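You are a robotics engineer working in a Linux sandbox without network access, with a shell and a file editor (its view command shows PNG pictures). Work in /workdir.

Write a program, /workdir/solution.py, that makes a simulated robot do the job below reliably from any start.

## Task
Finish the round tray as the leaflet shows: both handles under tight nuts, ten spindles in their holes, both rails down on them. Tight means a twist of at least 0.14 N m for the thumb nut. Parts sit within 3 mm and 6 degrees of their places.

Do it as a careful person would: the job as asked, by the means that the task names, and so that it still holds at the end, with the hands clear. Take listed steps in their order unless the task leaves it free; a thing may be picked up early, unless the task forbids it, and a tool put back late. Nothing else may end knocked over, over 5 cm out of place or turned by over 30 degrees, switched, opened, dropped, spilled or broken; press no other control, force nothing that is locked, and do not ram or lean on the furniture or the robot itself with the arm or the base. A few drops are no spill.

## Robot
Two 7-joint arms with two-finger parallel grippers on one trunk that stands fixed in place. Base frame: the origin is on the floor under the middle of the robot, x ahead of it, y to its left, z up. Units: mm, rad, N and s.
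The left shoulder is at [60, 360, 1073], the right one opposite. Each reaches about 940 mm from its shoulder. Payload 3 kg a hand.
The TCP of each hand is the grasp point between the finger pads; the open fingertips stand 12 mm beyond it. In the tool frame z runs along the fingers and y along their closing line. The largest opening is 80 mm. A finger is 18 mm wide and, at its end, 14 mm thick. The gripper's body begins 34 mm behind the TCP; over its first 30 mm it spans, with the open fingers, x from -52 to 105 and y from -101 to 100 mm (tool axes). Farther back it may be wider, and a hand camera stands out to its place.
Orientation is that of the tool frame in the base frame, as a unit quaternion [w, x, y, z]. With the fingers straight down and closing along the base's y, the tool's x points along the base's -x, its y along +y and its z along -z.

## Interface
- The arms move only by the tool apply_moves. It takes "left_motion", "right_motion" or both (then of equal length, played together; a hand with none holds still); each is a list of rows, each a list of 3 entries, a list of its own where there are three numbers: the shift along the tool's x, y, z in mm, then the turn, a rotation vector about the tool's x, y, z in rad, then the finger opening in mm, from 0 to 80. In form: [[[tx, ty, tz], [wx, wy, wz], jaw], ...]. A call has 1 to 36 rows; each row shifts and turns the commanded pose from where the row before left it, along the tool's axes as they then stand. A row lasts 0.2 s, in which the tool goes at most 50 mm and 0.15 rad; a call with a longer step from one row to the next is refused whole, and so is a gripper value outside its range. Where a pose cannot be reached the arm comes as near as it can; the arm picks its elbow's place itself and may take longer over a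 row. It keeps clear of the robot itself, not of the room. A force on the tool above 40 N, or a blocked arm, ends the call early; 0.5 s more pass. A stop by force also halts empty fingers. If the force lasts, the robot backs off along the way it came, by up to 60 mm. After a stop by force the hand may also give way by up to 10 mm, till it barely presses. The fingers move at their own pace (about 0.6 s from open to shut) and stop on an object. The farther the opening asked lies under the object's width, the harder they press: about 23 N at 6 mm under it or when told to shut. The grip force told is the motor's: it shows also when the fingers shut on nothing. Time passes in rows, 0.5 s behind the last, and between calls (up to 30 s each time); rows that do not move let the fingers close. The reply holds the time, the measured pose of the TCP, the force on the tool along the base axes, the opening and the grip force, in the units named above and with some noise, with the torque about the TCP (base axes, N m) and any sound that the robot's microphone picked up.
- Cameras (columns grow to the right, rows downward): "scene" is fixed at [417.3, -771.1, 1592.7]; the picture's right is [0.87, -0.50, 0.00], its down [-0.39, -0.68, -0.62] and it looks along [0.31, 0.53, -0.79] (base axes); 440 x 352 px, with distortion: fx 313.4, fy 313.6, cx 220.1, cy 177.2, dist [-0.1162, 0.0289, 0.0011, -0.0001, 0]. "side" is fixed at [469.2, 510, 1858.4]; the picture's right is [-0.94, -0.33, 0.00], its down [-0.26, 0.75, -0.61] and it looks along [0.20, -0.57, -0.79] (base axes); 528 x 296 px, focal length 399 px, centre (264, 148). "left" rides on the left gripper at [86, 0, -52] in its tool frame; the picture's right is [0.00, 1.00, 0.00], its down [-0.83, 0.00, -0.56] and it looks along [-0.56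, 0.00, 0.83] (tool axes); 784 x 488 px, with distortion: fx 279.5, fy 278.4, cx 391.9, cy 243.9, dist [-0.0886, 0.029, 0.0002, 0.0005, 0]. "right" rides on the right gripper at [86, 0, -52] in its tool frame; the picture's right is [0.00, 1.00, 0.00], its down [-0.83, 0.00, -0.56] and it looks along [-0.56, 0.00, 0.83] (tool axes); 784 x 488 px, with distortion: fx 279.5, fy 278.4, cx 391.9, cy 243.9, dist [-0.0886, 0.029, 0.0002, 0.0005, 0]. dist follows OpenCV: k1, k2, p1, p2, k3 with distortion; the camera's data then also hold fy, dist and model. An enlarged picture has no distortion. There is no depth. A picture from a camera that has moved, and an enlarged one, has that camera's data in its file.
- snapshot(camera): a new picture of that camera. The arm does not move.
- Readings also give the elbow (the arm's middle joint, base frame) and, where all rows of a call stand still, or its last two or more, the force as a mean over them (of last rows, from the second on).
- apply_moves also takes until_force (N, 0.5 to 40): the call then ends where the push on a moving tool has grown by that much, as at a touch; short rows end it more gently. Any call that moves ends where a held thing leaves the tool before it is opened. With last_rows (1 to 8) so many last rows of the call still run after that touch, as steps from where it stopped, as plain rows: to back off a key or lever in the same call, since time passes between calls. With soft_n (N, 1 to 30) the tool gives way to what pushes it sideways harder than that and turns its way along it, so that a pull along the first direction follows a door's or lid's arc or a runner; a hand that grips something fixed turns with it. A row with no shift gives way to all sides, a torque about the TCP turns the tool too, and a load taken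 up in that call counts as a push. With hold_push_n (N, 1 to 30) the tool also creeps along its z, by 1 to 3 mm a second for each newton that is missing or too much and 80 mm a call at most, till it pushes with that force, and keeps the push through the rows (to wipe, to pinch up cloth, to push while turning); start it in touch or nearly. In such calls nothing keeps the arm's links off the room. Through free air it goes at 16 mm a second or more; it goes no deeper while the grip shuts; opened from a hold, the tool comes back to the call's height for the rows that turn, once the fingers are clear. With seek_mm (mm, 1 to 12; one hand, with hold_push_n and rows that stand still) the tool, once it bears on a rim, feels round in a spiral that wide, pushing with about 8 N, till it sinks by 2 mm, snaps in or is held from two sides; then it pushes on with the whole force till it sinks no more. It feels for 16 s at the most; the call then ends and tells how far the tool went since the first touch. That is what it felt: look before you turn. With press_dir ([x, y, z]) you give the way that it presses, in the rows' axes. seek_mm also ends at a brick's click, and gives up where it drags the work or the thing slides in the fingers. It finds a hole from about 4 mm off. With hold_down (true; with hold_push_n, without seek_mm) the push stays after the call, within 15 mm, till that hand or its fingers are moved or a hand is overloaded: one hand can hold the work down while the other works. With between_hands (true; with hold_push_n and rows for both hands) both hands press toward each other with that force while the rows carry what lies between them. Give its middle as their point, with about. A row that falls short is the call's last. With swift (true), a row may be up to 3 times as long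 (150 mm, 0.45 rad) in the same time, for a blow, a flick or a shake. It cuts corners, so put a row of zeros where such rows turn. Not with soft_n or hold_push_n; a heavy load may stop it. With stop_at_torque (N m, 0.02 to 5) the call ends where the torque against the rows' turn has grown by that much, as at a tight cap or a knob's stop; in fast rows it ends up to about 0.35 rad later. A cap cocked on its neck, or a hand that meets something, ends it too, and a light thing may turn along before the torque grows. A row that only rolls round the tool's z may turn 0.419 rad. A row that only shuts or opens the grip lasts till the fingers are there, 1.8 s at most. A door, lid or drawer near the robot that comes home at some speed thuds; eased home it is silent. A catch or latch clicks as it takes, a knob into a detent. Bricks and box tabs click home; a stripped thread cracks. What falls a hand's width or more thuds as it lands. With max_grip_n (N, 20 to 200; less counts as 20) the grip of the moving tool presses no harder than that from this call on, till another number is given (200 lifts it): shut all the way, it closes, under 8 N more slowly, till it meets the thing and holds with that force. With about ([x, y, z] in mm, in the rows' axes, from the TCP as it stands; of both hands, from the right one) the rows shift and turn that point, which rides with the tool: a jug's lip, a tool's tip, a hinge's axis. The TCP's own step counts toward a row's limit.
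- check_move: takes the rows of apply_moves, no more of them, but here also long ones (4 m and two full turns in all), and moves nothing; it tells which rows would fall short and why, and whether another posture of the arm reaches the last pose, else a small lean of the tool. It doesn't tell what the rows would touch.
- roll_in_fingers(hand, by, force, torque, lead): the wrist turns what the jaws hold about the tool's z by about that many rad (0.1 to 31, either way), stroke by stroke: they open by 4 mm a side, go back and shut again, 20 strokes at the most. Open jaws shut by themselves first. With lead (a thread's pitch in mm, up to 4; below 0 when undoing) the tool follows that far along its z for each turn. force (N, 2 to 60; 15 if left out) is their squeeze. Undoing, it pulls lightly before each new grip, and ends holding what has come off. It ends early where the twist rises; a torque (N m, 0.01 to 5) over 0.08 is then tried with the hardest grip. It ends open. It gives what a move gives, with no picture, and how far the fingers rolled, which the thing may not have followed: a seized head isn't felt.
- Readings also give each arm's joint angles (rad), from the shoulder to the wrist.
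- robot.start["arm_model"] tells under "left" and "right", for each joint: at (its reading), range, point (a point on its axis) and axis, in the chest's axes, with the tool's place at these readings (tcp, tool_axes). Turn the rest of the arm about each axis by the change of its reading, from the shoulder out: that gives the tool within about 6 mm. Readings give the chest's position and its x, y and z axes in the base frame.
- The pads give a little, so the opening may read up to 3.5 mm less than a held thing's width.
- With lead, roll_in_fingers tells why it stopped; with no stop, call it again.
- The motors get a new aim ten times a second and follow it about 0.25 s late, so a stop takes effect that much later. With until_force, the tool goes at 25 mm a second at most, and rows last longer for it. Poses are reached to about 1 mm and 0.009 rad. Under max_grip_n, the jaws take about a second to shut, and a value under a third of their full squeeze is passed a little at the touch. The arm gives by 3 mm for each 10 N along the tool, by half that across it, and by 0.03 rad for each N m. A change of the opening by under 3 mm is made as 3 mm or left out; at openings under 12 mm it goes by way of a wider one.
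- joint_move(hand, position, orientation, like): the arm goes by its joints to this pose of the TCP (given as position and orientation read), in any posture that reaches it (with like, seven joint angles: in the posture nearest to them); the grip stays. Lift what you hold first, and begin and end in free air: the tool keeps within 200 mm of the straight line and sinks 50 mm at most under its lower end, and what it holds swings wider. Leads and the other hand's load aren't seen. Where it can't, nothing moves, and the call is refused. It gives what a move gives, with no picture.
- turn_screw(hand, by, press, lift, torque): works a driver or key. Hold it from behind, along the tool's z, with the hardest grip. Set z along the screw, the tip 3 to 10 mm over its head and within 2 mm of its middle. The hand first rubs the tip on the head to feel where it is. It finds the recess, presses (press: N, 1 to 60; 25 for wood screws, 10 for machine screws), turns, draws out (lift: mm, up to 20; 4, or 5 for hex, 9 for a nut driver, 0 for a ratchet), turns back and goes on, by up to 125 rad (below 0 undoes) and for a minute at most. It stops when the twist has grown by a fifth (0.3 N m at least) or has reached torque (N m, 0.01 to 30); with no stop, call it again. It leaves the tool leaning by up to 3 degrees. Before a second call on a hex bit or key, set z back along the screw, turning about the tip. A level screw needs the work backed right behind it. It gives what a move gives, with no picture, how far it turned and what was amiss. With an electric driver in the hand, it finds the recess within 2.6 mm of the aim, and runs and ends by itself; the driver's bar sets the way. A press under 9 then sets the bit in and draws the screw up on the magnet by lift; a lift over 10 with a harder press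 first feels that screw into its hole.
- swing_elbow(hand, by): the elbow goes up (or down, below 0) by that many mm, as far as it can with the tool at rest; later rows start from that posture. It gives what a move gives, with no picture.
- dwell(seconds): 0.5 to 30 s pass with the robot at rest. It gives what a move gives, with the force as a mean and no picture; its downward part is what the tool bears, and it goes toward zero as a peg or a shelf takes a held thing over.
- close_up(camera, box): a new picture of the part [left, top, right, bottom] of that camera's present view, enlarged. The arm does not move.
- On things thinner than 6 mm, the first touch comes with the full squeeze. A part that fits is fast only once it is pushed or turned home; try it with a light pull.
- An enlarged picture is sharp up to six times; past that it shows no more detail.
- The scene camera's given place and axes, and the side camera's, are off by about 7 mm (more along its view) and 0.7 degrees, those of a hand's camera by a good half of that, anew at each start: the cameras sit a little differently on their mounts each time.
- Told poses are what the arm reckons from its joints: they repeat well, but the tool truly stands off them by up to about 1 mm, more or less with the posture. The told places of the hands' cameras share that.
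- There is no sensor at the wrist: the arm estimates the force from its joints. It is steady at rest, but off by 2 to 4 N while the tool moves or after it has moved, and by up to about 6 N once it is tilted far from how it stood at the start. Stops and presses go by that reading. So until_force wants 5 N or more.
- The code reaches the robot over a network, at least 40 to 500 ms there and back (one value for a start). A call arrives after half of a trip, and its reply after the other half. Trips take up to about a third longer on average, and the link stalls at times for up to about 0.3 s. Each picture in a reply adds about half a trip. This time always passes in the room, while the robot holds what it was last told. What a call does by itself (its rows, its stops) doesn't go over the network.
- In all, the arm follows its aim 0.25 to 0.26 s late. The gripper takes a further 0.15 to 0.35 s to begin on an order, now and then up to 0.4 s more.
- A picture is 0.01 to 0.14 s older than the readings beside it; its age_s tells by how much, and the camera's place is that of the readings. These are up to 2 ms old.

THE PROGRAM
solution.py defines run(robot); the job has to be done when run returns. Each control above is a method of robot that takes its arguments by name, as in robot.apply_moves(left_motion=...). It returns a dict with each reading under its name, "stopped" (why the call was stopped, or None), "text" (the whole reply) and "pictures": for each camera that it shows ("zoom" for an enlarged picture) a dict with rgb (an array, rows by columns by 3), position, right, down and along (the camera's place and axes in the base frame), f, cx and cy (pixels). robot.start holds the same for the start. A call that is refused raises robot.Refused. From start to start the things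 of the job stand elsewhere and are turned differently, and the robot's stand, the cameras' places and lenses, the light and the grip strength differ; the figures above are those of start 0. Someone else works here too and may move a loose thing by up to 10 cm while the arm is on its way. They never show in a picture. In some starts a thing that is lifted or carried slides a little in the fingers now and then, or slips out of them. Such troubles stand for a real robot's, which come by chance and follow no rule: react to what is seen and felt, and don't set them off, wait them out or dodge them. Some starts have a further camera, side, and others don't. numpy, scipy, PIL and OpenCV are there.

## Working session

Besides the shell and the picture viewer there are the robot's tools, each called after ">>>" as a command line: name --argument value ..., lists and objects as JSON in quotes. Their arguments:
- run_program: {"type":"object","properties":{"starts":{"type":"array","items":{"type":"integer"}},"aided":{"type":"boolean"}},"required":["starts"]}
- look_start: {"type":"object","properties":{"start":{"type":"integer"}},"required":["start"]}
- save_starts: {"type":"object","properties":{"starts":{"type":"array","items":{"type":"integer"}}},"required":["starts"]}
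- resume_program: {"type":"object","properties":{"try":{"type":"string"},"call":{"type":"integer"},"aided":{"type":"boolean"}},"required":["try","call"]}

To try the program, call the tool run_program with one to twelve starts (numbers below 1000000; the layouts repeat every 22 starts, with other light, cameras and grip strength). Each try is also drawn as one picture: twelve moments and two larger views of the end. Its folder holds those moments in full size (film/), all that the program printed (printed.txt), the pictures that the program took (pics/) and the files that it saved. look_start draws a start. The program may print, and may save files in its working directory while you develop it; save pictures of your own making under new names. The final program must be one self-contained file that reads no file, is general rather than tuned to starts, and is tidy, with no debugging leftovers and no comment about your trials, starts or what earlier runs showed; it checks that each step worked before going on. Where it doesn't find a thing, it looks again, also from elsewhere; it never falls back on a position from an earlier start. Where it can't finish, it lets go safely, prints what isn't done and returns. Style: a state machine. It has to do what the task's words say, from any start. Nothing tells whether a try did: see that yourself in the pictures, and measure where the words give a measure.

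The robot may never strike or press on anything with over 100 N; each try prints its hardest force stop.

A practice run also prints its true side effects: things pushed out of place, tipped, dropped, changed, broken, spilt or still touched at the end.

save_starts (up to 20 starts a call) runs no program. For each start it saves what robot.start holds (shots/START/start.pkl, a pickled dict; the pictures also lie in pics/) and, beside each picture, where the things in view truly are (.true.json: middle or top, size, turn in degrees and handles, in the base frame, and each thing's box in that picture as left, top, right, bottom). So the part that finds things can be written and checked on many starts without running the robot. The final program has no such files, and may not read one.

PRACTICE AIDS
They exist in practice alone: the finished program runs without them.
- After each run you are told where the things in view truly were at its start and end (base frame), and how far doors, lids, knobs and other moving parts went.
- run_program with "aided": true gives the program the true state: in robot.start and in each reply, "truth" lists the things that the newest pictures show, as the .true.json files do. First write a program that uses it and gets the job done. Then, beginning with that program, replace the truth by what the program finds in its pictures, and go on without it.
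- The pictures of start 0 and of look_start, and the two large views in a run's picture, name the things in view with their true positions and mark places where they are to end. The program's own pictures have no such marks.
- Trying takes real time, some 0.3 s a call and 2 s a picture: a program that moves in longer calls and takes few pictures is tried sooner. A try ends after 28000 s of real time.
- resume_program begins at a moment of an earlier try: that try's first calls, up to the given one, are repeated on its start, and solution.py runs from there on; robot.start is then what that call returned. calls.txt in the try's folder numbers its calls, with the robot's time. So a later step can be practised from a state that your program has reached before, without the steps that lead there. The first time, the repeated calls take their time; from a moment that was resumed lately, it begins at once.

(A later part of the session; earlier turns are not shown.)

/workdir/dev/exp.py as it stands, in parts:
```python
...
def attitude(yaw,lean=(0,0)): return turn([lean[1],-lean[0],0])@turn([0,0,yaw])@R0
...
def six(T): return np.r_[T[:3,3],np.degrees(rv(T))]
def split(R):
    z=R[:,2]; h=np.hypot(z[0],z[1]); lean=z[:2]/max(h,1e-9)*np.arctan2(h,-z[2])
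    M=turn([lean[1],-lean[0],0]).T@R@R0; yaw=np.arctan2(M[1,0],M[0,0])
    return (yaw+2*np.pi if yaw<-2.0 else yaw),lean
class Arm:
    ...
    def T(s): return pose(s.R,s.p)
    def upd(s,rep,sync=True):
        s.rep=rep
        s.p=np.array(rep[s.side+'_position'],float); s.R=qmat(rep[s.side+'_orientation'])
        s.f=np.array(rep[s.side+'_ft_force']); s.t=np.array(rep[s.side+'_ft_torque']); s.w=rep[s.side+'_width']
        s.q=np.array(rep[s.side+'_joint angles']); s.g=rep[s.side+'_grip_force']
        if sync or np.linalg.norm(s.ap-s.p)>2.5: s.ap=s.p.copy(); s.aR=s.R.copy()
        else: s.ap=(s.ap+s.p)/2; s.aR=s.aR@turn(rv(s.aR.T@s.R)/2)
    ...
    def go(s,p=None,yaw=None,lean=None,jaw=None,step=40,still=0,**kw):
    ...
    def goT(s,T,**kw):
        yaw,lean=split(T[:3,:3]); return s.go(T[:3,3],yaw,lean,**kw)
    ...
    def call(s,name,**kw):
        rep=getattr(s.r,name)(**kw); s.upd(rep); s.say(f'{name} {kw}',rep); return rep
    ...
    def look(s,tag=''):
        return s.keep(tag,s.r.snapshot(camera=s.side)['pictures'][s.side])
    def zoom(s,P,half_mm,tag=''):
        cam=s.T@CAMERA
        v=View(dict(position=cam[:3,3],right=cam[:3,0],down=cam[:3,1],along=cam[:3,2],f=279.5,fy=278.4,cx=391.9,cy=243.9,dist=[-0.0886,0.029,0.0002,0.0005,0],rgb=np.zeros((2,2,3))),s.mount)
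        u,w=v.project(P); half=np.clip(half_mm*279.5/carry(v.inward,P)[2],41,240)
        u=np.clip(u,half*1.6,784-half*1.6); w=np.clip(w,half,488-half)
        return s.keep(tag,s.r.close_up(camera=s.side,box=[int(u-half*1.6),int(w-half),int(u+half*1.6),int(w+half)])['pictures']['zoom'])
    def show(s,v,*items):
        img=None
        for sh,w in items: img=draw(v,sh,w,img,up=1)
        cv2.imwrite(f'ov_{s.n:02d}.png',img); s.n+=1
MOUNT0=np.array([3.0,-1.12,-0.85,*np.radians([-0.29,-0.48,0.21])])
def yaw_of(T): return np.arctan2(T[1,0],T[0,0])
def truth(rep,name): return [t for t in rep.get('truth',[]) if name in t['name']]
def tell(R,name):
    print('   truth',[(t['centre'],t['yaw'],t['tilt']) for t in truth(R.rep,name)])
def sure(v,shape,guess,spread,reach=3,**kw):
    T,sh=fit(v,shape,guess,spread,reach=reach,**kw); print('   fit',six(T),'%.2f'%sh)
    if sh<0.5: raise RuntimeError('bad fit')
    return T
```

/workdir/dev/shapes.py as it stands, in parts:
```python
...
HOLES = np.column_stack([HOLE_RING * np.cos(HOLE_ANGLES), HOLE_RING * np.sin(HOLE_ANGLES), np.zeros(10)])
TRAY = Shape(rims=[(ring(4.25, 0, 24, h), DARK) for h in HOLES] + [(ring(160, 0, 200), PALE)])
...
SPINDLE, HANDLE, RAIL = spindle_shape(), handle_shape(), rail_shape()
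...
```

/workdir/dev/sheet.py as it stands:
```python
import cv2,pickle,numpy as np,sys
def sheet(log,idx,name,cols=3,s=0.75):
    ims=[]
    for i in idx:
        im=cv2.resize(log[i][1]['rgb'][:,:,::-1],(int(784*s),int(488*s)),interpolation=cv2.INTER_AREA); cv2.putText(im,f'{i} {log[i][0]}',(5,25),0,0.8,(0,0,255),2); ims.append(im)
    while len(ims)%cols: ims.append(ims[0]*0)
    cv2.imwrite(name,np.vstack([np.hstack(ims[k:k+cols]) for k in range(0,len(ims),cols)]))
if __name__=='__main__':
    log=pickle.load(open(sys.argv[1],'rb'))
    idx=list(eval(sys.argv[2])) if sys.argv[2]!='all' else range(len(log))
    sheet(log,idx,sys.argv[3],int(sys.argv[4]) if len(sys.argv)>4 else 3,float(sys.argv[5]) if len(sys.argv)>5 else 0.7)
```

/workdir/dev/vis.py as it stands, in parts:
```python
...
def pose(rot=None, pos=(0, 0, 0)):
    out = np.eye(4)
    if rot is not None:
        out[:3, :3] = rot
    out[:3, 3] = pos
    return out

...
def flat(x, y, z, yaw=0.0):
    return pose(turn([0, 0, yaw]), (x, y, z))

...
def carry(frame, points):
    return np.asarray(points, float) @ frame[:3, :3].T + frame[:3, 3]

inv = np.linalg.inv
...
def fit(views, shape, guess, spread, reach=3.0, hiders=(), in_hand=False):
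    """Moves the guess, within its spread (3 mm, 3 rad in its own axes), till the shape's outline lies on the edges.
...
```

View /tmp/a.png

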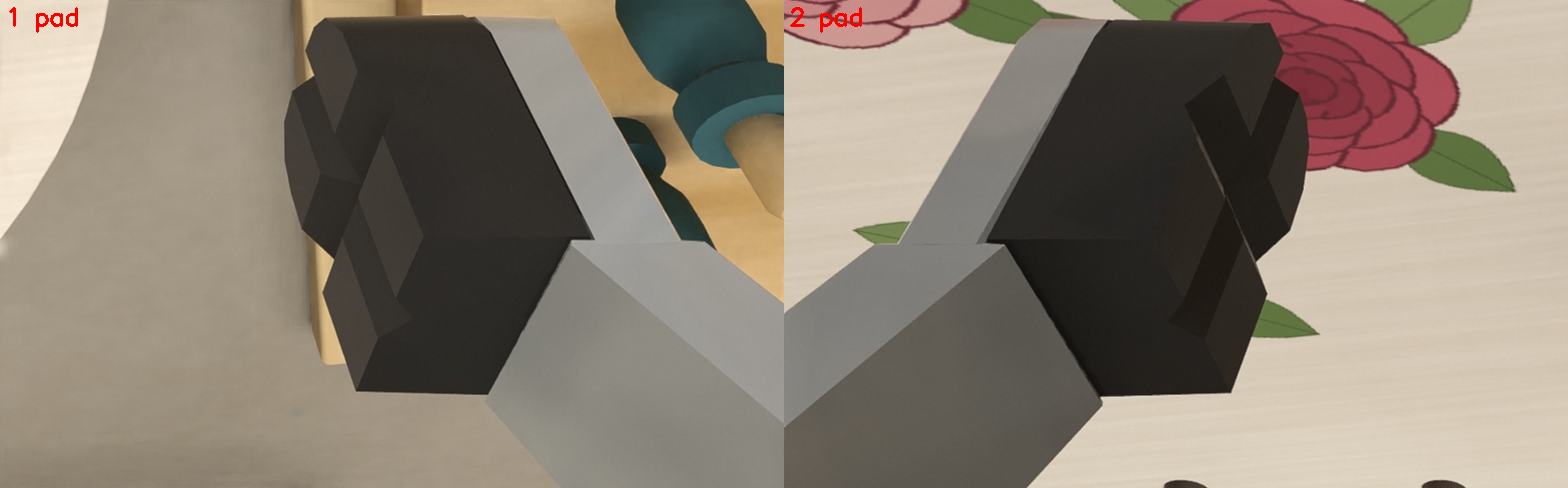

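```bash
cd /workdir; cat > dev/p3.py <<'EOF'
import time
def run(robot):
    R=Arm(robot,'right'); R.mount=MOUNT0
    z=[0,0,0]
    def raw(rows,**kw):
        rep=robot.apply_moves(right_motion=rows,**kw); R.upd(rep); return rep
    def back(h,yaw=0.75):
        raw([[z,z,27]]+[[z,[0,0,-(yaw-split(R.R)[0])/4],27]]*4); R.jaw=27
        rep=raw([[(R.R.T@(np.array([656.1,-132,h])-R.p)).tolist(),[0,0,0.0],27]])
    back(783,0); raw([[z,z,0],[z,z,0]])
    for k in range(10):
        rep=raw([[[0,0,0.5],z,0]]*3); print('push',rep['stopped'],R.p,R.f,R.w)
        if rep['stopped'] or R.p[2]<779: break
    for lim in (0.2,0.24,0.28,0.2,0.24,0.28):
        back(779,0.75); raw([[z,z,0],[z,z,0]]); t0=R.t[2]
        rep=raw([[z,[0,0,0.38],0]]*4,stop_at_torque=lim); print('fast',lim,t0,rep['stopped'],'yaw %.2f'%split(R.R)[0],R.t)
    for tq in (0.2,0.2,0.18):
        back(779,0.75); R.call('roll_in_fingers',hand='right',by=1.3,lead=1.0,force=60,torque=tq)
EOF
cat dev/vis.py dev/shapes.py dev/exp.py dev/p3.py > solution.py
```

```text
(no output)
```

>>> resume_program --try "015_start0" --call 93

```text
start 0: the program ran to its end; ended at 304 s after 46 calls; force stops 0; side effects: none; picture: runs/019_start0/film.png
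truly, at the start (base frame, mm): rose tray board middle [757.0, -256.0, 747.0], turned -87.0 degrees; spindle middle [872.0, 112.0, 758.0], turned -89.0 degrees; spindle middle [874.0, 47.0, 758.0], turned -89.0 degrees; spindle middle [875.0, -18.0, 758.0], turned -89.0 degrees; spindle middle [817.0, 111.0, 758.0], turned -89.0 degrees; spindle middle [819.0, 46.0, 758.0], turned -89.0 degrees; spindle middle [820.0, -19.0, 758.0], turned -89.0 degrees; spindle middle [762.0, 109.0, 758.0], turned -89.0 degrees; spindle middle [764.0, 44.0, 758.0], turned -89.0 degrees; spindle middle [765.0, -21.0, 758.0], turned -89.0 degrees; spindle middle [707.0, 108.0, 758.0], turned -89.0 degrees; curved rail middle [760.0, -493.0, 736.0], turned 4.0 degrees; bow handle middle [767.0, -600.0, 748.0], turned -86.0 degrees; curved rail middle [764.0, -545.0, 736.0], turned 4.0 degrees; bow handle middle [770.0, -645.0, 748.0], turned -86.0 degrees; thumb nut middle [654.0, 117.0, 739.0], turned 1.0 degrees
truly, at the end (base frame, mm): rose tray board middle [731.0, -240.0, 747.0], turned -98.0 degrees; spindle middle [872.0, 112.0, 758.0], turned -89.0 degrees; spindle middle [874.0, 47.0, 758.0], turned -89.0 degrees; spindle middle [875.0, -18.0, 758.0], turned -89.0 degrees; spindle middle [817.0, 111.0, 758.0], turned -89.0 degrees; spindle middle [819.0, 46.0, 758.0], turned -89.0 degrees; spindle middle [820.0, -19.0, 758.0], turned -89.0 degrees; spindle middle [762.0, 109.0, 758.0], turned -89.0 degrees; spindle middle [764.0, 44.0, 758.0], turned -89.0 degrees; spindle middle [765.0, -21.0, 758.0], turned -89.0 degrees; spindle middle [707.0, 108.0, 758.0], turned -89.0 degrees; curved rail middle [760.0, -493.0, 736.0], turned 4.0 degrees; bow handle middle [749.0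, -120.0, 779.0], turned -98.0 degrees; curved rail middle [764.0, -545.0, 736.0], turned 4.0 degrees; bow handle middle [715.0, -361.0, 779.0], turned -97.0 degrees; thumb nut middle [654.0, 117.0, 739.0], turned 1.0 degrees
push None [ 656.1 -131.7  782.7] [-1.5 -1.   3.6] 19.1
push None [ 656.1 -131.7  782.7] [-3.5 -1.9  8. ] 19.1
push None [ 656.1 -131.7  782.6] [-4.3 -2.2 10.2] 19.1
push None [ 656.1 -131.6  782.6] [-6.2 -2.9 14. ] 19.1
push None [ 656.4 -131.8  781.7] [-6.3 -3.2 14.3] 19.1
push None [ 656.5 -131.8  781.6] [-6.4 -4.7 17.5] 19.1
push None [ 656.5 -131.8  781.5] [-7.3 -5.  19.4] 19.1
push None [ 656.6 -131.7  781.4] [-9.2 -5.5 23.5] 19.1
push None [ 656.7 -131.5  781.3] [-10.1  -5.8  25.7] 19.1
push None [ 656.7 -131.3  781.2] [-11.   -5.9  27.6] 19.1
fast 0.2 0.12 None yaw -0.78 [ 0.1  -0.15  0.1 ]
fast 0.24 -0.16 None yaw -0.77 [ 0.13 -0.08 -0.07]
fast 0.28 0.01 None yaw -0.77 [ 0.13 -0.3  -0.06]
fast 0.2 0.0 None yaw -0.78 [ 0.01 -0.3  -0.02]
fast 0.24 0.02 None yaw -0.76 [-0.05 -0.25  0.06]
fast 0.28 -0.1 None yaw -0.78 [ 0.24 -0.18  0.01]
roll_in_fingers {'hand': 'right', 'by': 1.3, 'lead': 1.0, 'force': 60, 'torque': 0.2} -> [ 656.2 -132.4  778.5] yaw 0.76 f [-0.1 -0.4  1.4] t [ 0.14 -0.22  0.06] w 0.0 18.6 the jaws are shut, and hold nothing ['fingers rolled: 0.0', 'strokes: 0', 'stopped: the jaws are shut, and hold nothing'] 291.5
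roll_in_fingers {'hand': 'right', 'by': 1.3, 'lead': 1.0, 'force': 60, 'torque': 0.2} -> [ 656.6 -132.   779.6] yaw 0.75 f [-0.4  0.4  1.4] t [ 0.08 -0.23  0.04] w 0.0 18.5 the jaws are shut, and hold nothing ['fingers rolled: 0.0', 'strokes: 0', 'stopped: the jaws are shut, and hold nothing'] 297.8
roll_in_fingers {'hand': 'right', 'by': 1.3, 'lead': 1.0, 'force': 60, 'torque': 0.18} -> [ 656.3 -132.2  778.6] yaw 0.75 f [-0.5 -0.1  1.7] t [ 0.12 -0.18  0.07] w 0.0 18.0 the jaws are shut, and hold nothing ['fingers rolled: 0.0', 'strokes: 0', 'stopped: the jaws are shut, and hold nothing'] 303.7
```

```bash
cd /workdir; cat runs/019*/printed.txt | cut -c1-350
```

```text
push None [ 656.1 -131.7  782.7] [-1.5 -1.   3.6] 19.1
push None [ 656.1 -131.7  782.7] [-3.5 -1.9  8. ] 19.1
push None [ 656.1 -131.7  782.6] [-4.3 -2.2 10.2] 19.1
push None [ 656.1 -131.6  782.6] [-6.2 -2.9 14. ] 19.1
push None [ 656.4 -131.8  781.7] [-6.3 -3.2 14.3] 19.1
push None [ 656.5 -131.8  781.6] [-6.4 -4.7 17.5] 19.1
push None [ 656.5 -131.8  781.5] [-7.3 -5.  19.4] 19.1
push None [ 656.6 -131.7  781.4] [-9.2 -5.5 23.5] 19.1
push None [ 656.7 -131.5  781.3] [-10.1  -5.8  25.7] 19.1
push None [ 656.7 -131.3  781.2] [-11.   -5.9  27.6] 19.1
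fast 0.2 0.12 None yaw -0.78 [ 0.1  -0.15  0.1 ]
fast 0.24 -0.16 None yaw -0.77 [ 0.13 -0.08 -0.07]
fast 0.28 0.01 None yaw -0.77 [ 0.13 -0.3  -0.06]
fast 0.2 0.0 None yaw -0.78 [ 0.01 -0.3  -0.02]
fast 0.24 0.02 None yaw -0.76 [-0.05 -0.25  0.06]
fast 0.28 -0.1 None yaw -0.78 [ 0.24 -0.18  0.01]
roll_in_fingers {'hand': 'right', 'by': 1.3, 'lead': 1.0, 'force': 60, 'torque': 0.2} -> [ 656.2 -132.4  778.5] yaw 0.76 f [-0.1 -0.4  1.4] t [ 0.14 -0.22  0.06] w 0.0 18.6 the jaws are shut, and hold nothing ['fingers rolled: 0.0', 'strokes: 0', 'stopped: the jaws are shut, and hold nothing'] 291.5
roll_in_fingers {'hand': 'right', 'by': 1.3, 'lead': 1.0, 'force': 60, 'torque': 0.2} -> [ 656.6 -132.   779.6] yaw 0.75 f [-0.4  0.4  1.4] t [ 0.08 -0.23  0.04] w 0.0 18.5 the jaws are shut, and hold nothing ['fingers rolled: 0.0', 'strokes: 0', 'stopped: the jaws are shut, and hold nothing'] 297.8
roll_in_fingers {'hand': 'right', 'by': 1.3, 'lead': 1.0, 'force': 60, 'torque': 0.18} -> [ 656.3 -132.2  778.6] yaw 0.75 f [-0.5 -0.1  1.7] t [ 0.12 -0.18  0.07] w 0.0 18.0 the jaws are shut, and hold nothing ['fingers rolled: 0.0', 'strokes: 0', 'stopped: the jaws are shut, and hold nothing'] 303.7
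```

```bash
cd /workdir; cat > dev/p3.py <<'EOF'
def leaned(P,th=0.35):
    az=np.arctan2(P[1]+360,P[0]-60); return pose(attitude(np.pi+az,th*np.array([np.cos(az),np.sin(az)])),P)
def run(robot):
    R=Arm(robot,'right'); R.mount=MOUNT0
    R.go(jaw=30); R.go(R.p+[0,0,80]); R.go([680,-260,900],3.14,still=2)
    T=sure([R.look('tray')],TRAY,flat(709.5,-255.7,759.7,-0.03),[3,3,.3,0,0,.03])
    for k,(s,j) in enumerate((((765,-21),2),((707,108),1),((764,44),3),((820,-19),0),((762,109),4))):
        S=flat(*s,758); G=leaned(carry(S,[0,0,12]))
        R.goT(flat(0,0,45)@G,jaw=28,still=2)
        z=R.zoom(S[:3,3],45,'sp'); S=sure([z],SPINDLE,S,[3,3,.3,0,0,0],reach=4); R.show(z,(SPINDLE,S))
        G=leaned(carry(S,[0,0,12])); R.goT(G,step=12,still=1); R.go(jaw=0,still=1); hold=inv(R.T)@S
        R.go(R.p+[0,0,14],step=3); R.go(R.p+[0,0,50],step=20)
        H=T@flat(*HOLES[j][:2],17); G=leaned(H[:3,3]+[0,0,12])
        R.goT(flat(0,0,45)@G); R.goT(flat(0,0,15)@G,still=2)
        v=R.look('hover'); z=R.zoom(R.p+[0,0,-22],38,'hover')
        hold=sure([z],SPINDLE,hold,[1,1,1,.05,.05,0],in_hand=True)
        hid=[carry(v.tool@hold,c) for c,_ in SPINDLE.solids]
        T=sure([v,z],TRAY,T,[1,1,.3,0,0,.01],hiders=hid); R.show(z,(SPINDLE,z.tool@hold),(TRAY,T))
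        tip=carry(R.T@hold,[0,0,-28]); hole=carry(T,HOLES[j]); print('tip-hole',tip-hole,'axis',(R.T@hold)[:3,2])
        off=R.p-tip
        R.go(hole+off+[0,0,1.5],step=3,still=1)
        for d in (-2,-5,-8,-10,-11.5):
            rep=R.go(hole+off+[0,0,d],step=1,until_force=7,still=1); print('   tip',R.p-off-hole)
            if rep['stopped']: break
        R.zoom(R.p+[0,0,-22],38,'in'); tell(R,'tray')
        R.go(jaw=26,still=1); z=R.zoom(R.p+[0,0,-22],38,'free')
        S,sh=fit([z],SPINDLE,T@flat(*HOLES[j][:2],17),[.3,.3,3,.05,.05,0]); print('   stands',six(inv(T)@S)-np.r_[HOLES[j],0,0,0],sh)
        R.go(R.p+[0,0,45],step=15)
EOF
cat dev/vis.py dev/shapes.py dev/exp.py dev/p3.py > solution.py
```

```text
(no output)
```

>>> resume_program --try "015_start0" --call 93 --aided true

```text
start 0: the program ran to its end; ended at 373 s after 101 calls; force stops 0; side effects: none; picture: runs/020_start0/film.png
truly, at the start (base frame, mm): rose tray board middle [757.0, -256.0, 747.0], turned -87.0 degrees; spindle middle [872.0, 112.0, 758.0], turned -89.0 degrees; spindle middle [874.0, 47.0, 758.0], turned -89.0 degrees; spindle middle [875.0, -18.0, 758.0], turned -89.0 degrees; spindle middle [817.0, 111.0, 758.0], turned -89.0 degrees; spindle middle [819.0, 46.0, 758.0], turned -89.0 degrees; spindle middle [820.0, -19.0, 758.0], turned -89.0 degrees; spindle middle [762.0, 109.0, 758.0], turned -89.0 degrees; spindle middle [764.0, 44.0, 758.0], turned -89.0 degrees; spindle middle [765.0, -21.0, 758.0], turned -89.0 degrees; spindle middle [707.0, 108.0, 758.0], turned -89.0 degrees; curved rail middle [760.0, -493.0, 736.0], turned 4.0 degrees; bow handle middle [767.0, -600.0, 748.0], turned -86.0 degrees; curved rail middle [764.0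, -545.0, 736.0], turned 4.0 degrees; bow handle middle [770.0, -645.0, 748.0], turned -86.0 degrees; thumb nut middle [654.0, 117.0, 739.0], turned 1.0 degrees
truly, at the end (base frame, mm): rose tray board middle [709.0, -256.0, 747.0], turned -92.0 degrees; spindle middle [872.0, 112.0, 758.0], turned -89.0 degrees; spindle middle [874.0, 47.0, 758.0], turned -89.0 degrees; spindle middle [875.0, -18.0, 758.0], turned -89.0 degrees; spindle middle [817.0, 111.0, 758.0], turned -89.0 degrees; spindle middle [819.0, 46.0, 758.0], turned -89.0 degrees; spindle middle [899.0, -358.0, 728.0], turned -98.0 degrees; spindle middle [822.0, -168.0, 777.0], turned -108.0 degrees; spindle middle [845.0, -211.0, 777.0], turned -108.0 degrees; spindle middle [852.0, -261.0, 777.0], turned -107.0 degrees; spindle middle [842.0, -309.0, 777.0], turned -122.0 degrees; curved rail middle [760.0, -493.0, 736.0], turned 4.0 degrees; bow handle middle [714.0, -135.0, 779.0], turned -92.0 degrees; curved rail middle [764.0, -545.0, 736.0], turned 4.0 degrees; bow handle middle [704.0, -378.0, 779.0], turned -91.0 degrees; thumb nut middle [654.0, 117.0, 739.0], turned 1.0 degrees
0.6] t [ 0.19 -0.11  0.04] w 25.9 0.1  [] 343.9
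r go [762. 109. 815.]  -> [762.3 108.9 814.7] yaw 3.73 f [0.3 0.1 2.7] t [ 0.03 -0.1  -0.04] w 29.0 0.1  [] 347.4
   fit [762.51 109.79 757.99   0.     0.     0.  ] 1.00
r go [762.51 109.79 769.99]  -> [762.1 110.  770. ] yaw 3.73 f [ 1.3 -0.9  2.8] t [ 0.11 -0.05  0.06] w 29.0 0.0  [] 349.7
r go [762.3 109.9 770. ]  -> [762.2 109.9 770. ] yaw 3.73 f [ 1.4 -0.9  2.8] t [ 0.11 -0.05  0.06] w 15.1 22.9  [] 351.3
r go [762.2 109.9 784. ]  -> [762.7 109.6 783.8] yaw 3.73 f [0.1 0.6 2.2] t [-0.06 -0.22 -0.08] w 15.1 23.3  [] 353.1
r go [762.7 109.6 833.8]  -> [763.2 109.3 833.4] yaw 3.73 f [-0.1 -1.   2. ] t [ 0.19 -0.08  0.03] w 15.1 23.0  [] 354.4
r go [ 821.71 -167.34  833.54]  -> [ 820.6 -167.3  833.6] yaw 3.39 f [0.2 0.  2.5] t [-0.02 -0.06  0.07] w 15.1 22.7  [] 356.8
r go [ 821.71 -167.34  803.54]  -> [ 821.4 -167.2  803.9] yaw 3.39 f [ 0.5 -1.2  2.3] t [ 0.17 -0.18  0.12] w 15.1 22.6  [] 358.1
   fit [ -3.84   0.22  11.5  164.4   50.06  28.83] 0.94
   fit [ 709.39 -255.71  759.24    0.     -0.     -1.81] 0.65
tip-hole [ 0.09 -0.03  4.54] axis [-0. -0.  1.]
r go [ 821.31 -167.17  800.86]  -> [ 821.4 -167.1  800.2] yaw 3.39 f [-0.3 -1.2  3.7] t [ 0.1  -0.21  0.16] w 15.1 22.5  [] 360.4
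r go [ 821.31 -167.17  797.36] {'until_force': 7} -> [ 821.5 -167.5  797.8] yaw 3.39 f [-1.4 -0.3  2.3] t [ 0.04 -0.3   0.11] w 15.1 22.8  [] 362.2
   tip [ 0.19 -0.33 -1.56]
r go [ 821.31 -167.17  794.36] {'until_force': 7} -> [ 821.6 -167.4  794.4] yaw 3.39 f [-1.   0.   3.2] t [-0.03 -0.16  0.  ] w 15.1 23.5  [] 363.9
   tip [ 0.29 -0.23 -4.96]
r go [ 821.31 -167.17  791.36] {'until_force': 7} -> [ 821.5 -167.3  790.9] yaw 3.39 f [-1.  -1.5  2.8] t [ 0.09 -0.24  0.04] w 15.1 23.2  [] 365.7
   tip [ 0.19 -0.13 -8.46]
r go [ 821.31 -167.17  789.36] {'until_force': 7} -> [ 821.5 -167.3  789.9] yaw 3.39 f [-0.6 -0.6  2. ] t [ 0.01 -0.21  0.01] w 15.1 23.8  [] 367.1
   tip [ 0.19 -0.13 -9.46]
r go [ 821.31 -167.17  787.86] {'until_force': 7} -> [ 821.6 -167.4  789. ] yaw 3.39 f [ 0.  -0.1  5.3] t [-0.05 -0.15  0.01] w 15.1 23.2  [] 368.4
   tip [  0.29  -0.23 -10.36]
   truth [([709.0, -256.0, 747.0], -92.0, 0)]
r go [ 821.46 -167.29  788.43]  -> [ 821.6 -167.6  788. ] yaw 3.39 f [-0.6  0.4  2.3] t [-0.09 -0.24 -0.06] w 26.3 0.0  [] 370.5
   stands [ 0.03  0.06 17.8   0.03  0.26 -0.  ] 0.9339622641509434
r go [ 821.6 -167.6  833. ]  -> [ 820.9 -168.3  832.5] yaw 3.39 f [ 0.2 -1.7  2.5] t [ 0.26 -0.21  0.18] w 26.3 0.1  [] 372.5
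```

```bash
cd /workdir; cat runs/020*/printed.txt | cut -c1-200 | sed 's/ t \[[^]]*\]//; s/^r go \[[^]]*\]//'; python3 dev/sheet.py runs/020_start0/log_right.pkl all /tmp/a.png 5 0.48
```

```text
  -> [ 656.2 -132.1  780.5] yaw -0.80 f [ 0.9 -0.9  0.7] w 30.2 0.1  [] 228.7
  -> [ 656.2 -131.4  860.8] yaw -0.80 f [0.3 0.6 1.6] w 30.2 0.0  [] 230.2
  -> [ 679.9 -259.9  900.6] yaw 3.14 f [ 0.3 -0.6  2.1] w 30.2 0.0  [] 237.2
   fit [ 710.25 -254.97  759.51    0.     -0.     -1.8 ] 0.98
  -> [765.  -21.2 815.6] yaw 3.59 f [-0.2 -0.2  2.6] w 27.4 0.0  [] 240.2
   fit [765.6  -20.44 758.02   0.     0.     0.  ] 1.00
  -> [765.7 -20.5 770.2] yaw 3.59 f [ 0.3 -0.8  2. ] w 27.4 0.1  [] 242.5
  -> [765.7 -20.5 770.3] yaw 3.59 f [ 0.4 -0.7  2. ] w 15.1 22.9  [] 243.9
  -> [766.4 -20.8 784.2] yaw 3.59 f [-0.4 -0.8  2.6] w 15.1 22.9  [] 245.7
  -> [766.1 -20.9 833.8] yaw 3.59 f [ 0.2 -0.9  1.4] w 15.1 23.0  [] 247.1
  -> [ 853.3 -259.1  834.5] yaw 3.27 f [-2.7  0.7  1.9] w 15.1 22.8  [] 249.2
  -> [ 853.3 -259.3  803.8] yaw 3.27 f [-0.7 -0.5  2.3] w 15.1 22.8  [] 250.6
   fit [ -4.13   0.27  11.77 168.82  38.39  29.69] 0.94
   fit [ 709.25 -255.79  759.51    0.     -0.     -1.81] 0.98
tip-hole [1.23 0.69 3.82] axis [0. 0. 1.]
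  -> [ 852.8 -260.2  801.7] yaw 3.27 f [-0.3 -1.   2.8] w 15.1 22.6  [] 252.8
 {'until_force': 7} -> [ 852.3 -259.9  798.5] yaw 3.27 f [-0.4 -1.   2.8] w 15.1 23.2  [] 254.5
   tip [ 0.23  0.09 -1.48]
 {'until_force': 7} -> [ 852.4 -260.   795. ] yaw 3.27 f [-0.1 -0.7  2.1] w 15.1 22.8  [] 256.3
   tip [ 0.33 -0.01 -4.98]
 {'until_force': 7} -> [ 852.2 -259.6  792.2] yaw 3.27 f [ 1.7 -1.6  3.3] w 15.1 22.9  [] 258.1
   tip [ 0.13  0.39 -7.78]
 {'until_force': 7} -> [ 852.  -260.5  789.4] yaw 3.27 f [1.3 0.6 3.5] w 15.1 23.0  [] 259.6
   tip [ -0.07  -0.51 -10.58]
 {'until_force': 7} -> [ 852.  -260.6  789.3] yaw 3.27 f [ 0.2 -0.4  5.5] w 15.1 22.7  [] 261.0
   tip [ -0.07  -0.61 -10.68]
   truth [([709.0, -256.0, 747.0], -92.0, 0)]
  -> [ 850.9 -260.2  788.4] yaw 3.27 f [-0.1  0.3  2.8] w 26.1 0.1  [] 263.0
   stands [ 0.09 -0.62 17.37  0.09  0.09  0.  ] 0.9130434782608695
  -> [ 850.3 -259.4  832. ] yaw 3.27 f [ 0.  -0.3  1.9] w 26.1 0.0  [] 264.9
  -> [707.  107.6 815.8] yaw 3.77 f [ 0.2 -1.2  2.3] w 29.2 0.0  [] 268.0
   fit [707.38 108.41 758.02   0.     0.    -0.  ] 1.00
  -> [707.1 107.9 770.2] yaw 3.77 f [-0.4  0.5  2.3] w 29.2 0.0  [] 270.3
  -> [707.2 107.8 770.3] yaw 3.77 f [-0.3  0.4  2.3] w 15.1 23.0  [] 271.9
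  -> [707.9 107.8 785.1] yaw 3.77 f [1.1 0.2 2. ] w 15.1 22.6  [] 273.6
  -> [707.8 108.6 834.6] yaw 3.77 f [ 0.3 -0.5  1.5] w 15.1 23.6  [] 275.0
  -> [ 840.3 -309.9  833.7] yaw 3.20 f [-0.7 -0.7  2.3] w 15.1 23.4  [] 278.0
  -> [ 841.3 -308.7  802.9] yaw 3.20 f [-0.1  0.   1. ] w 15.1 23.2  [] 279.3
   fit [ -3.74   0.2   11.8  163.28  53.21  28.55] 0.94
   fit [ 709.41 -255.73  759.56    0.     -0.     -1.82] 0.85
tip-hole [-0.2   0.31  2.97] axis [-0.   -0.01  1.  ]
  -> [ 841.4 -308.6  801. ] yaw 3.20 f [-1.  -1.2  2.2] w 15.1 23.6  [] 281.5
 {'until_force': 7} -> [ 841.4 -309.4  798.6] yaw 3.20 f [ 0.  -0.9  3.5] w 15.1 23.6  [] 283.3
   tip [-0.1  -0.39 -1.33]
 {'until_force': 7} -> [ 841.2 -309.5  793.8] yaw 3.20 f [ 0.1 -0.2  2.3] w 15.1 22.7  [] 285.1
   tip [-0.3  -0.49 -6.13]
 {'until_force': 7} -> [ 841.3 -309.4  791.9] yaw 3.20 f [-1.8  0.1  2.9] w 15.1 22.9  [] 286.6
   tip [-0.2  -0.39 -8.03]
 {'until_force': 7} -> [ 842.  -309.   789.8] yaw 3.20 f [-1.  -0.4  2.7] w 15.1 23.2  [] 288.0
   tip [  0.5    0.01 -10.13]
 {'until_force': 7} -> [ 841.9 -308.8  788.9] yaw 3.20 f [-0.9 -0.3  3.1] w 15.1 22.4  [] 289.4
   tip [  0.4    0.21 -11.03]
   truth [([709.0, -256.0, 747.0], -92.0, 0)]
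  -> [ 841.2 -309.   788.3] yaw 3.20 f [ 0.7 -0.6  2.4] w 26.1 0.0  [] 291.4
   stands [-0.16  0.18 17.69  0.07  0.3   0.  ] 0.9234449760765551
  -> [ 839.9 -308.8  833.6] yaw 3.20 f [-0.1 -0.1  2.5] w 26.1 0.1  [] 293.2
  -> [764.2  44.4 814.4] yaw 3.66 f [ 0.9 -0.4  2.5] w 29.2 0.2  [] 296.4
   fit [764.04  44.68 758.01   0.     0.    -0.  ] 1.00
  -> [763.6  44.4 769.8] yaw 3.67 f [0.6 0.5 2.9] w 29.2 0.0  [] 298.7
  -> [763.6  44.3 769.8] yaw 3.67 f [0.8 0.  2.6] w 15.1 22.8  [] 300.3
  -> [763.7  43.9 783.4] yaw 3.67 f [-0.3  0.   1.6] w 15.1 23.0  [] 302.0
  -> [764.2  43.7 832.7] yaw 3.67 f [0.1 0.4 0.9] w 15.1 23.0  [] 303.4
  -> [ 845.1 -210.6  833.6] yaw 3.32 f [-0.2  0.3  2. ] w 15.1 23.1  [] 305.6
  -> [ 844.7 -211.   803.8] yaw 3.33 f [-0.9 -0.3  1.9] w 15.1 23.0  [] 306.9
   fit [ -3.29   0.26  11.49 166.44  44.82  29.18] 0.93
   fit [ 709.55 -255.5   759.48    0.     -0.     -1.79] 0.70
tip-hole [ 0.41 -0.27  4.4 ] axis [-0.01 -0.    1.  ]
  -> [ 844.  -210.2  800.9] yaw 3.33 f [-0.6 -0.5  3.2] w 15.1 23.0  [] 309.1
 {'until_force': 7} -> [ 844.2 -211.1  797.6] yaw 3.33 f [ 0.7 -1.4  3. ] w 15.1 23.1  [] 310.9
   tip [-0.09 -0.37 -1.8 ]
 {'until_force': 7} -> [ 844.3 -210.6  794.9] yaw 3.33 f [ 0.  -0.5  2.8] w 15.1 22.7  [] 312.7
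   tip [ 0.01  0.13 -4.5 ]
 {'until_force': 7} -> [ 844.3 -210.8  790.8] yaw 3.33 f [ 0.6 -0.6  2.8] w 15.1 23.5  [] 314.4
   tip [ 0.01 -0.07 -8.6 ]
 {'until_force': 7} -> [ 844.3 -210.9  790. ] yaw 3.33 f [-0.5 -0.9  3.1] w 15.1 23.3  [] 315.8
   tip [ 0.01 -0.17 -9.4 ]
 {'until_force': 7} -> [ 844.4 -211.   788.8] yaw 3.33 f [-0.4 -0.6  5.3] w 15.1 22.4  [] 317.2
   tip [  0.11  -0.27 -10.6 ]
   truth [([709.0, -256.0, 747.0], -92.0, 0)]
  -> [ 844.3 -211.   787.7] yaw 3.33 f [0.4 0.2 3.6] w 26.3 0.2  [] 319.0
   stands [ 0.02 -0.14 17.83  0.04  0.34 -0.  ] 0.9285714285714286
  -> [ 844.5 -211.4  832.6] yaw 3.33 f [ 0.2 -0.7  2.7] w 26.3 0.1  [] 320.9
  -> [818.7 -18.5 814.5] yaw 3.57 f [0.  0.4 1.6] w 26.3 0.1  [] 323.0
   fit [820.59 -18.91 757.99   0.     0.     0.  ] 1.00
  -> [820.6 -19.7 770.4] yaw 3.57 f [ 0.5 -1.   1.1] w 26.3 0.2  [] 325.3
  -> [820.5 -19.7 770.4] yaw 3.57 f [ 0.5 -0.9  1.2] w 14.9 23.1  [] 326.9
  -> [820.2 -19.3 784.4] yaw 3.57 f [-0.7  0.2  2.1] w 14.9 23.2  [] 328.6
  -> [819.5 -19.4 833.7] yaw 3.57 f [-0.1 -0.7  2. ] w 14.9 23.0  [] 330.0
  -> [ 815.1 -350.1  833.4] yaw 3.15 f [0.3 0.  3. ] w 14.9 23.0  [] 332.6
  -> [ 816.  -351.6  802.8] yaw 3.15 f [0.  0.  2.7] w 14.9 23.0  [] 333.9
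   fit [ -3.59   0.23  12.24 171.15  37.08  25.09] 0.84
   fit [ 709.36 -255.81  759.54    0.     -0.     -1.78] 0.57
tip-hole [ 2.77 -0.49  2.61] axis [-0.07 -0.01  1.  ]
  -> [ 812.6 -351.   801.4] yaw 3.15 f [-0.7  0.   2.3] w 14.9 22.9  [] 336.4
 {'until_force': 7} -> [ 813.  -351.1  800.4] yaw 3.15 f [-0.8 -0.4  5.9] w 14.9 22.4  [] 338.1
   tip [-0.23  0.01  0.21]
 {'until_force': 7} -> [ 813.8 -350.8  800.1] yaw 3.15 f [-0.7 -0.7  3. ] w 14.9 23.0 stopped in row 6 (right hand): the force on the tool changed b
   tip [ 0.57  0.31 -0.09]
   truth [([709.0, -256.0, 747.0], -92.0, 0)]
  -> [ 813.8 -350.8  800.1] yaw 3.15 f [-0.5 -0.7  2.8] w 25.9 0.2  [] 342.0
   stands [-0.  0. 17.  0.  0.  0.] 0.0
  -> [ 813.3 -350.8  844. ] yaw 3.15 f [-0.5 -1.   0.6] w 25.9 0.1  [] 343.9
  -> [762.3 108.9 814.7] yaw 3.73 f [0.3 0.1 2.7] w 29.0 0.1  [] 347.4
   fit [762.51 109.79 757.99   0.     0.     0.  ] 1.00
  -> [762.1 110.  770. ] yaw 3.73 f [ 1.3 -0.9  2.8] w 29.0 0.0  [] 349.7
  -> [762.2 109.9 770. ] yaw 3.73 f [ 1.4 -0.9  2.8] w 15.1 22.9  [] 351.3
  -> [762.7 109.6 783.8] yaw 3.73 f [0.1 0.6 2.2] w 15.1 23.3  [] 353.1
  -> [763.2 109.3 833.4] yaw 3.73 f [-0.1 -1.   2. ] w 15.1 23.0  [] 354.4
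  -> [ 820.6 -167.3  833.6] yaw 3.39 f [0.2 0.  2.5] w 15.1 22.7  [] 356.8
  -> [ 821.4 -167.2  803.9] yaw 3.39 f [ 0.5 -1.2  2.3] w 15.1 22.6  [] 358.1
   fit [ -3.84   0.22  11.5  164.4   50.06  28.83] 0.94
   fit [ 709.39 -255.71  759.24    0.     -0.     -1.81] 0.65
tip-hole [ 0.09 -0.03  4.54] axis [-0. -0.  1.]
  -> [ 821.4 -167.1  800.2] yaw 3.39 f [-0.3 -1.2  3.7] w 15.1 22.5  [] 360.4
 {'until_force': 7} -> [ 821.5 -167.5  797.8] yaw 3.39 f [-1.4 -0.3  2.3] w 15.1 22.8  [] 362.2
   tip [ 0.19 -0.33 -1.56]
 {'until_force': 7} -> [ 821.6 -167.4  794.4] yaw 3.39 f [-1.   0.   3.2] w 15.1 23.5  [] 363.9
   tip [ 0.29 -0.23 -4.96]
 {'until_force': 7} -> [ 821.5 -167.3  790.9] yaw 3.39 f [-1.  -1.5  2.8] w 15.1 23.2  [] 365.7
   tip [ 0.19 -0.13 -8.46]
 {'until_force': 7} -> [ 821.5 -167.3  789.9] yaw 3.39 f [-0.6 -0.6  2. ] w 15.1 23.8  [] 367.1
   tip [ 0.19 -0.13 -9.46]
 {'until_force': 7} -> [ 821.6 -167.4  789. ] yaw 3.39 f [ 0.  -0.1  5.3] w 15.1 23.2  [] 368.4
   tip [  0.29  -0.23 -10.36]
   truth [([709.0, -256.0, 747.0], -92.0, 0)]
  -> [ 821.6 -167.6  788. ] yaw 3.39 f [-0.6  0.4  2.3] w 26.3 0.0  [] 370.5
   stands [ 0.03  0.06 17.8   0.03  0.26 -0.  ] 0.9339622641509434
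  -> [ 820.9 -168.3  832.5] yaw 3.39 f [ 0.2 -1.7  2.5] w 26.3 0.1  [] 372.5
```

View /tmp/a.png

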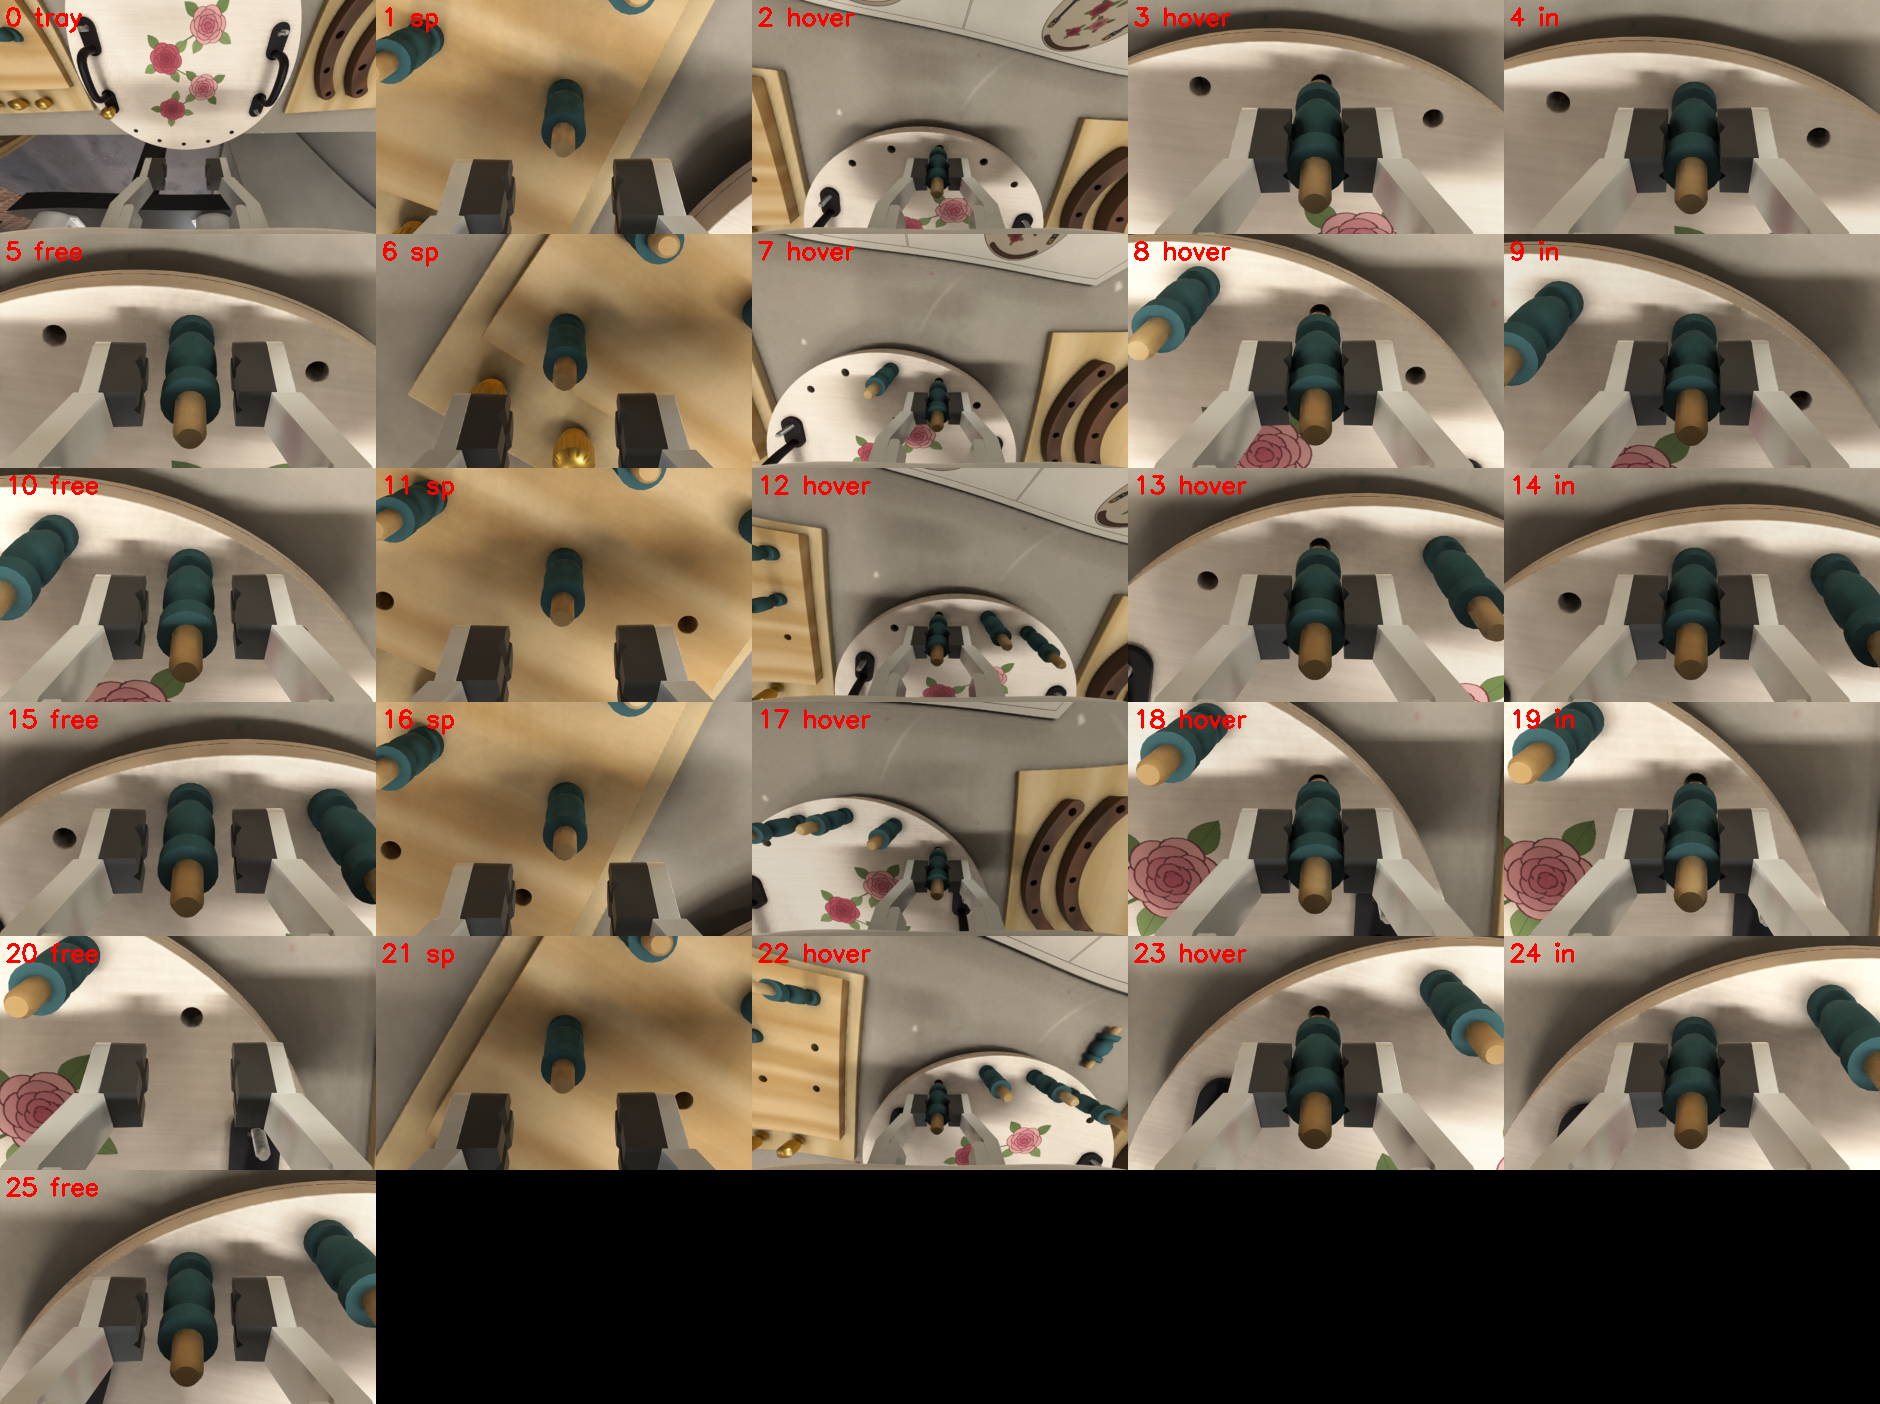

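```bash
cd /workdir; tail -1 runs/020_start0/calls.txt; cat > dev/p3.py <<'EOF'
def run(robot):
    R=Arm(robot,'right'); R.mount=MOUNT0
    T=flat(709.4,-255.7,759.5,np.radians(-1.8))
    R.go(R.p+[0,0,40]); R.go(carry(T,[0,122,90]),np.pi+yaw_of(T),(0,0),jaw=26)
    R.go(carry(T,[0,122,34]),step=15); R.go(jaw=0); R.go(R.ap+[-25,0,0],step=3); tell(R,'tray'); R.go(jaw=26); R.go(R.p+[0,0,70])
    R.go([680,-260,900],3.14,still=2); t=truth(R.rep,'tray')[0]
    T=sure([R.look('tray')],TRAY,flat(*t['centre'][:2],759.5,np.radians(t['yaw']+90)),[3,3,.3,0,0,.03])
    L=flat(758.7,-474.5,729.3,np.radians(94))
    R.go([758,-474,830],3.14+0.07,jaw=32,still=2)
    v=R.look('rail'); L=sure([v],RAIL,L,[3,3,.3,0,0,.03]); R.show(v,(RAIL,L))
    G=pose(attitude(yaw_of(L)+np.pi/2),carry(L,[0,0,15])); R.goT(flat(0,0,20)@G); R.goT(G,step=6,still=1); R.go(jaw=0,still=1); hold=inv(R.T)@L
    R.go(R.p+[0,0,100],step=20)
    goal=T@flat(143,0,34)
    R.goT(flat(0,0,35)@goal@inv(hold)); R.goT(flat(0,0,16)@goal@inv(hold),still=2)
    v=R.look('hover'); h2=sure([v],RAIL,hold,[1,1,1,.02,.02,.02],in_hand=True); print('moved',six(inv(hold)@h2)); hold=h2
    T=sure([v],TRAY,T,[1,1,.3,0,0,.01],hiders=[carry(v.tool@hold,c) for c,_ in RAIL.solids]); R.show(v,(RAIL,v.tool@hold),(TRAY,T))
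    goal=T@flat(143,0,34)
    R.goT(flat(0,0,13)@goal@inv(hold),still=1,step=3); print('  at',six(inv(goal)@R.T@hold)); R.look('above')
    for d in (10,7,4,1.5,0):
        rep=R.goT(flat(0,0,d)@goal@inv(hold),step=1,until_force=7,still=1); print('  at',six(inv(goal)@R.T@hold))
        if rep['stopped']: break
    R.look('down'); tell(R,'rail')
    R.go(jaw=32,still=1); R.go(R.p+[0,0,50],step=15,still=2); v=R.look('free'); L,sh=fit([v],RAIL,goal,[1,1,3,.05,.05,.01]); print(six(inv(goal)@L),sh); R.show(v,(RAIL,L)); tell(R,'rail')
EOF
cat dev/vis.py dev/shapes.py dev/exp.py dev/p3.py > solution.py
```

```text
194 372.5 s apply_moves
```

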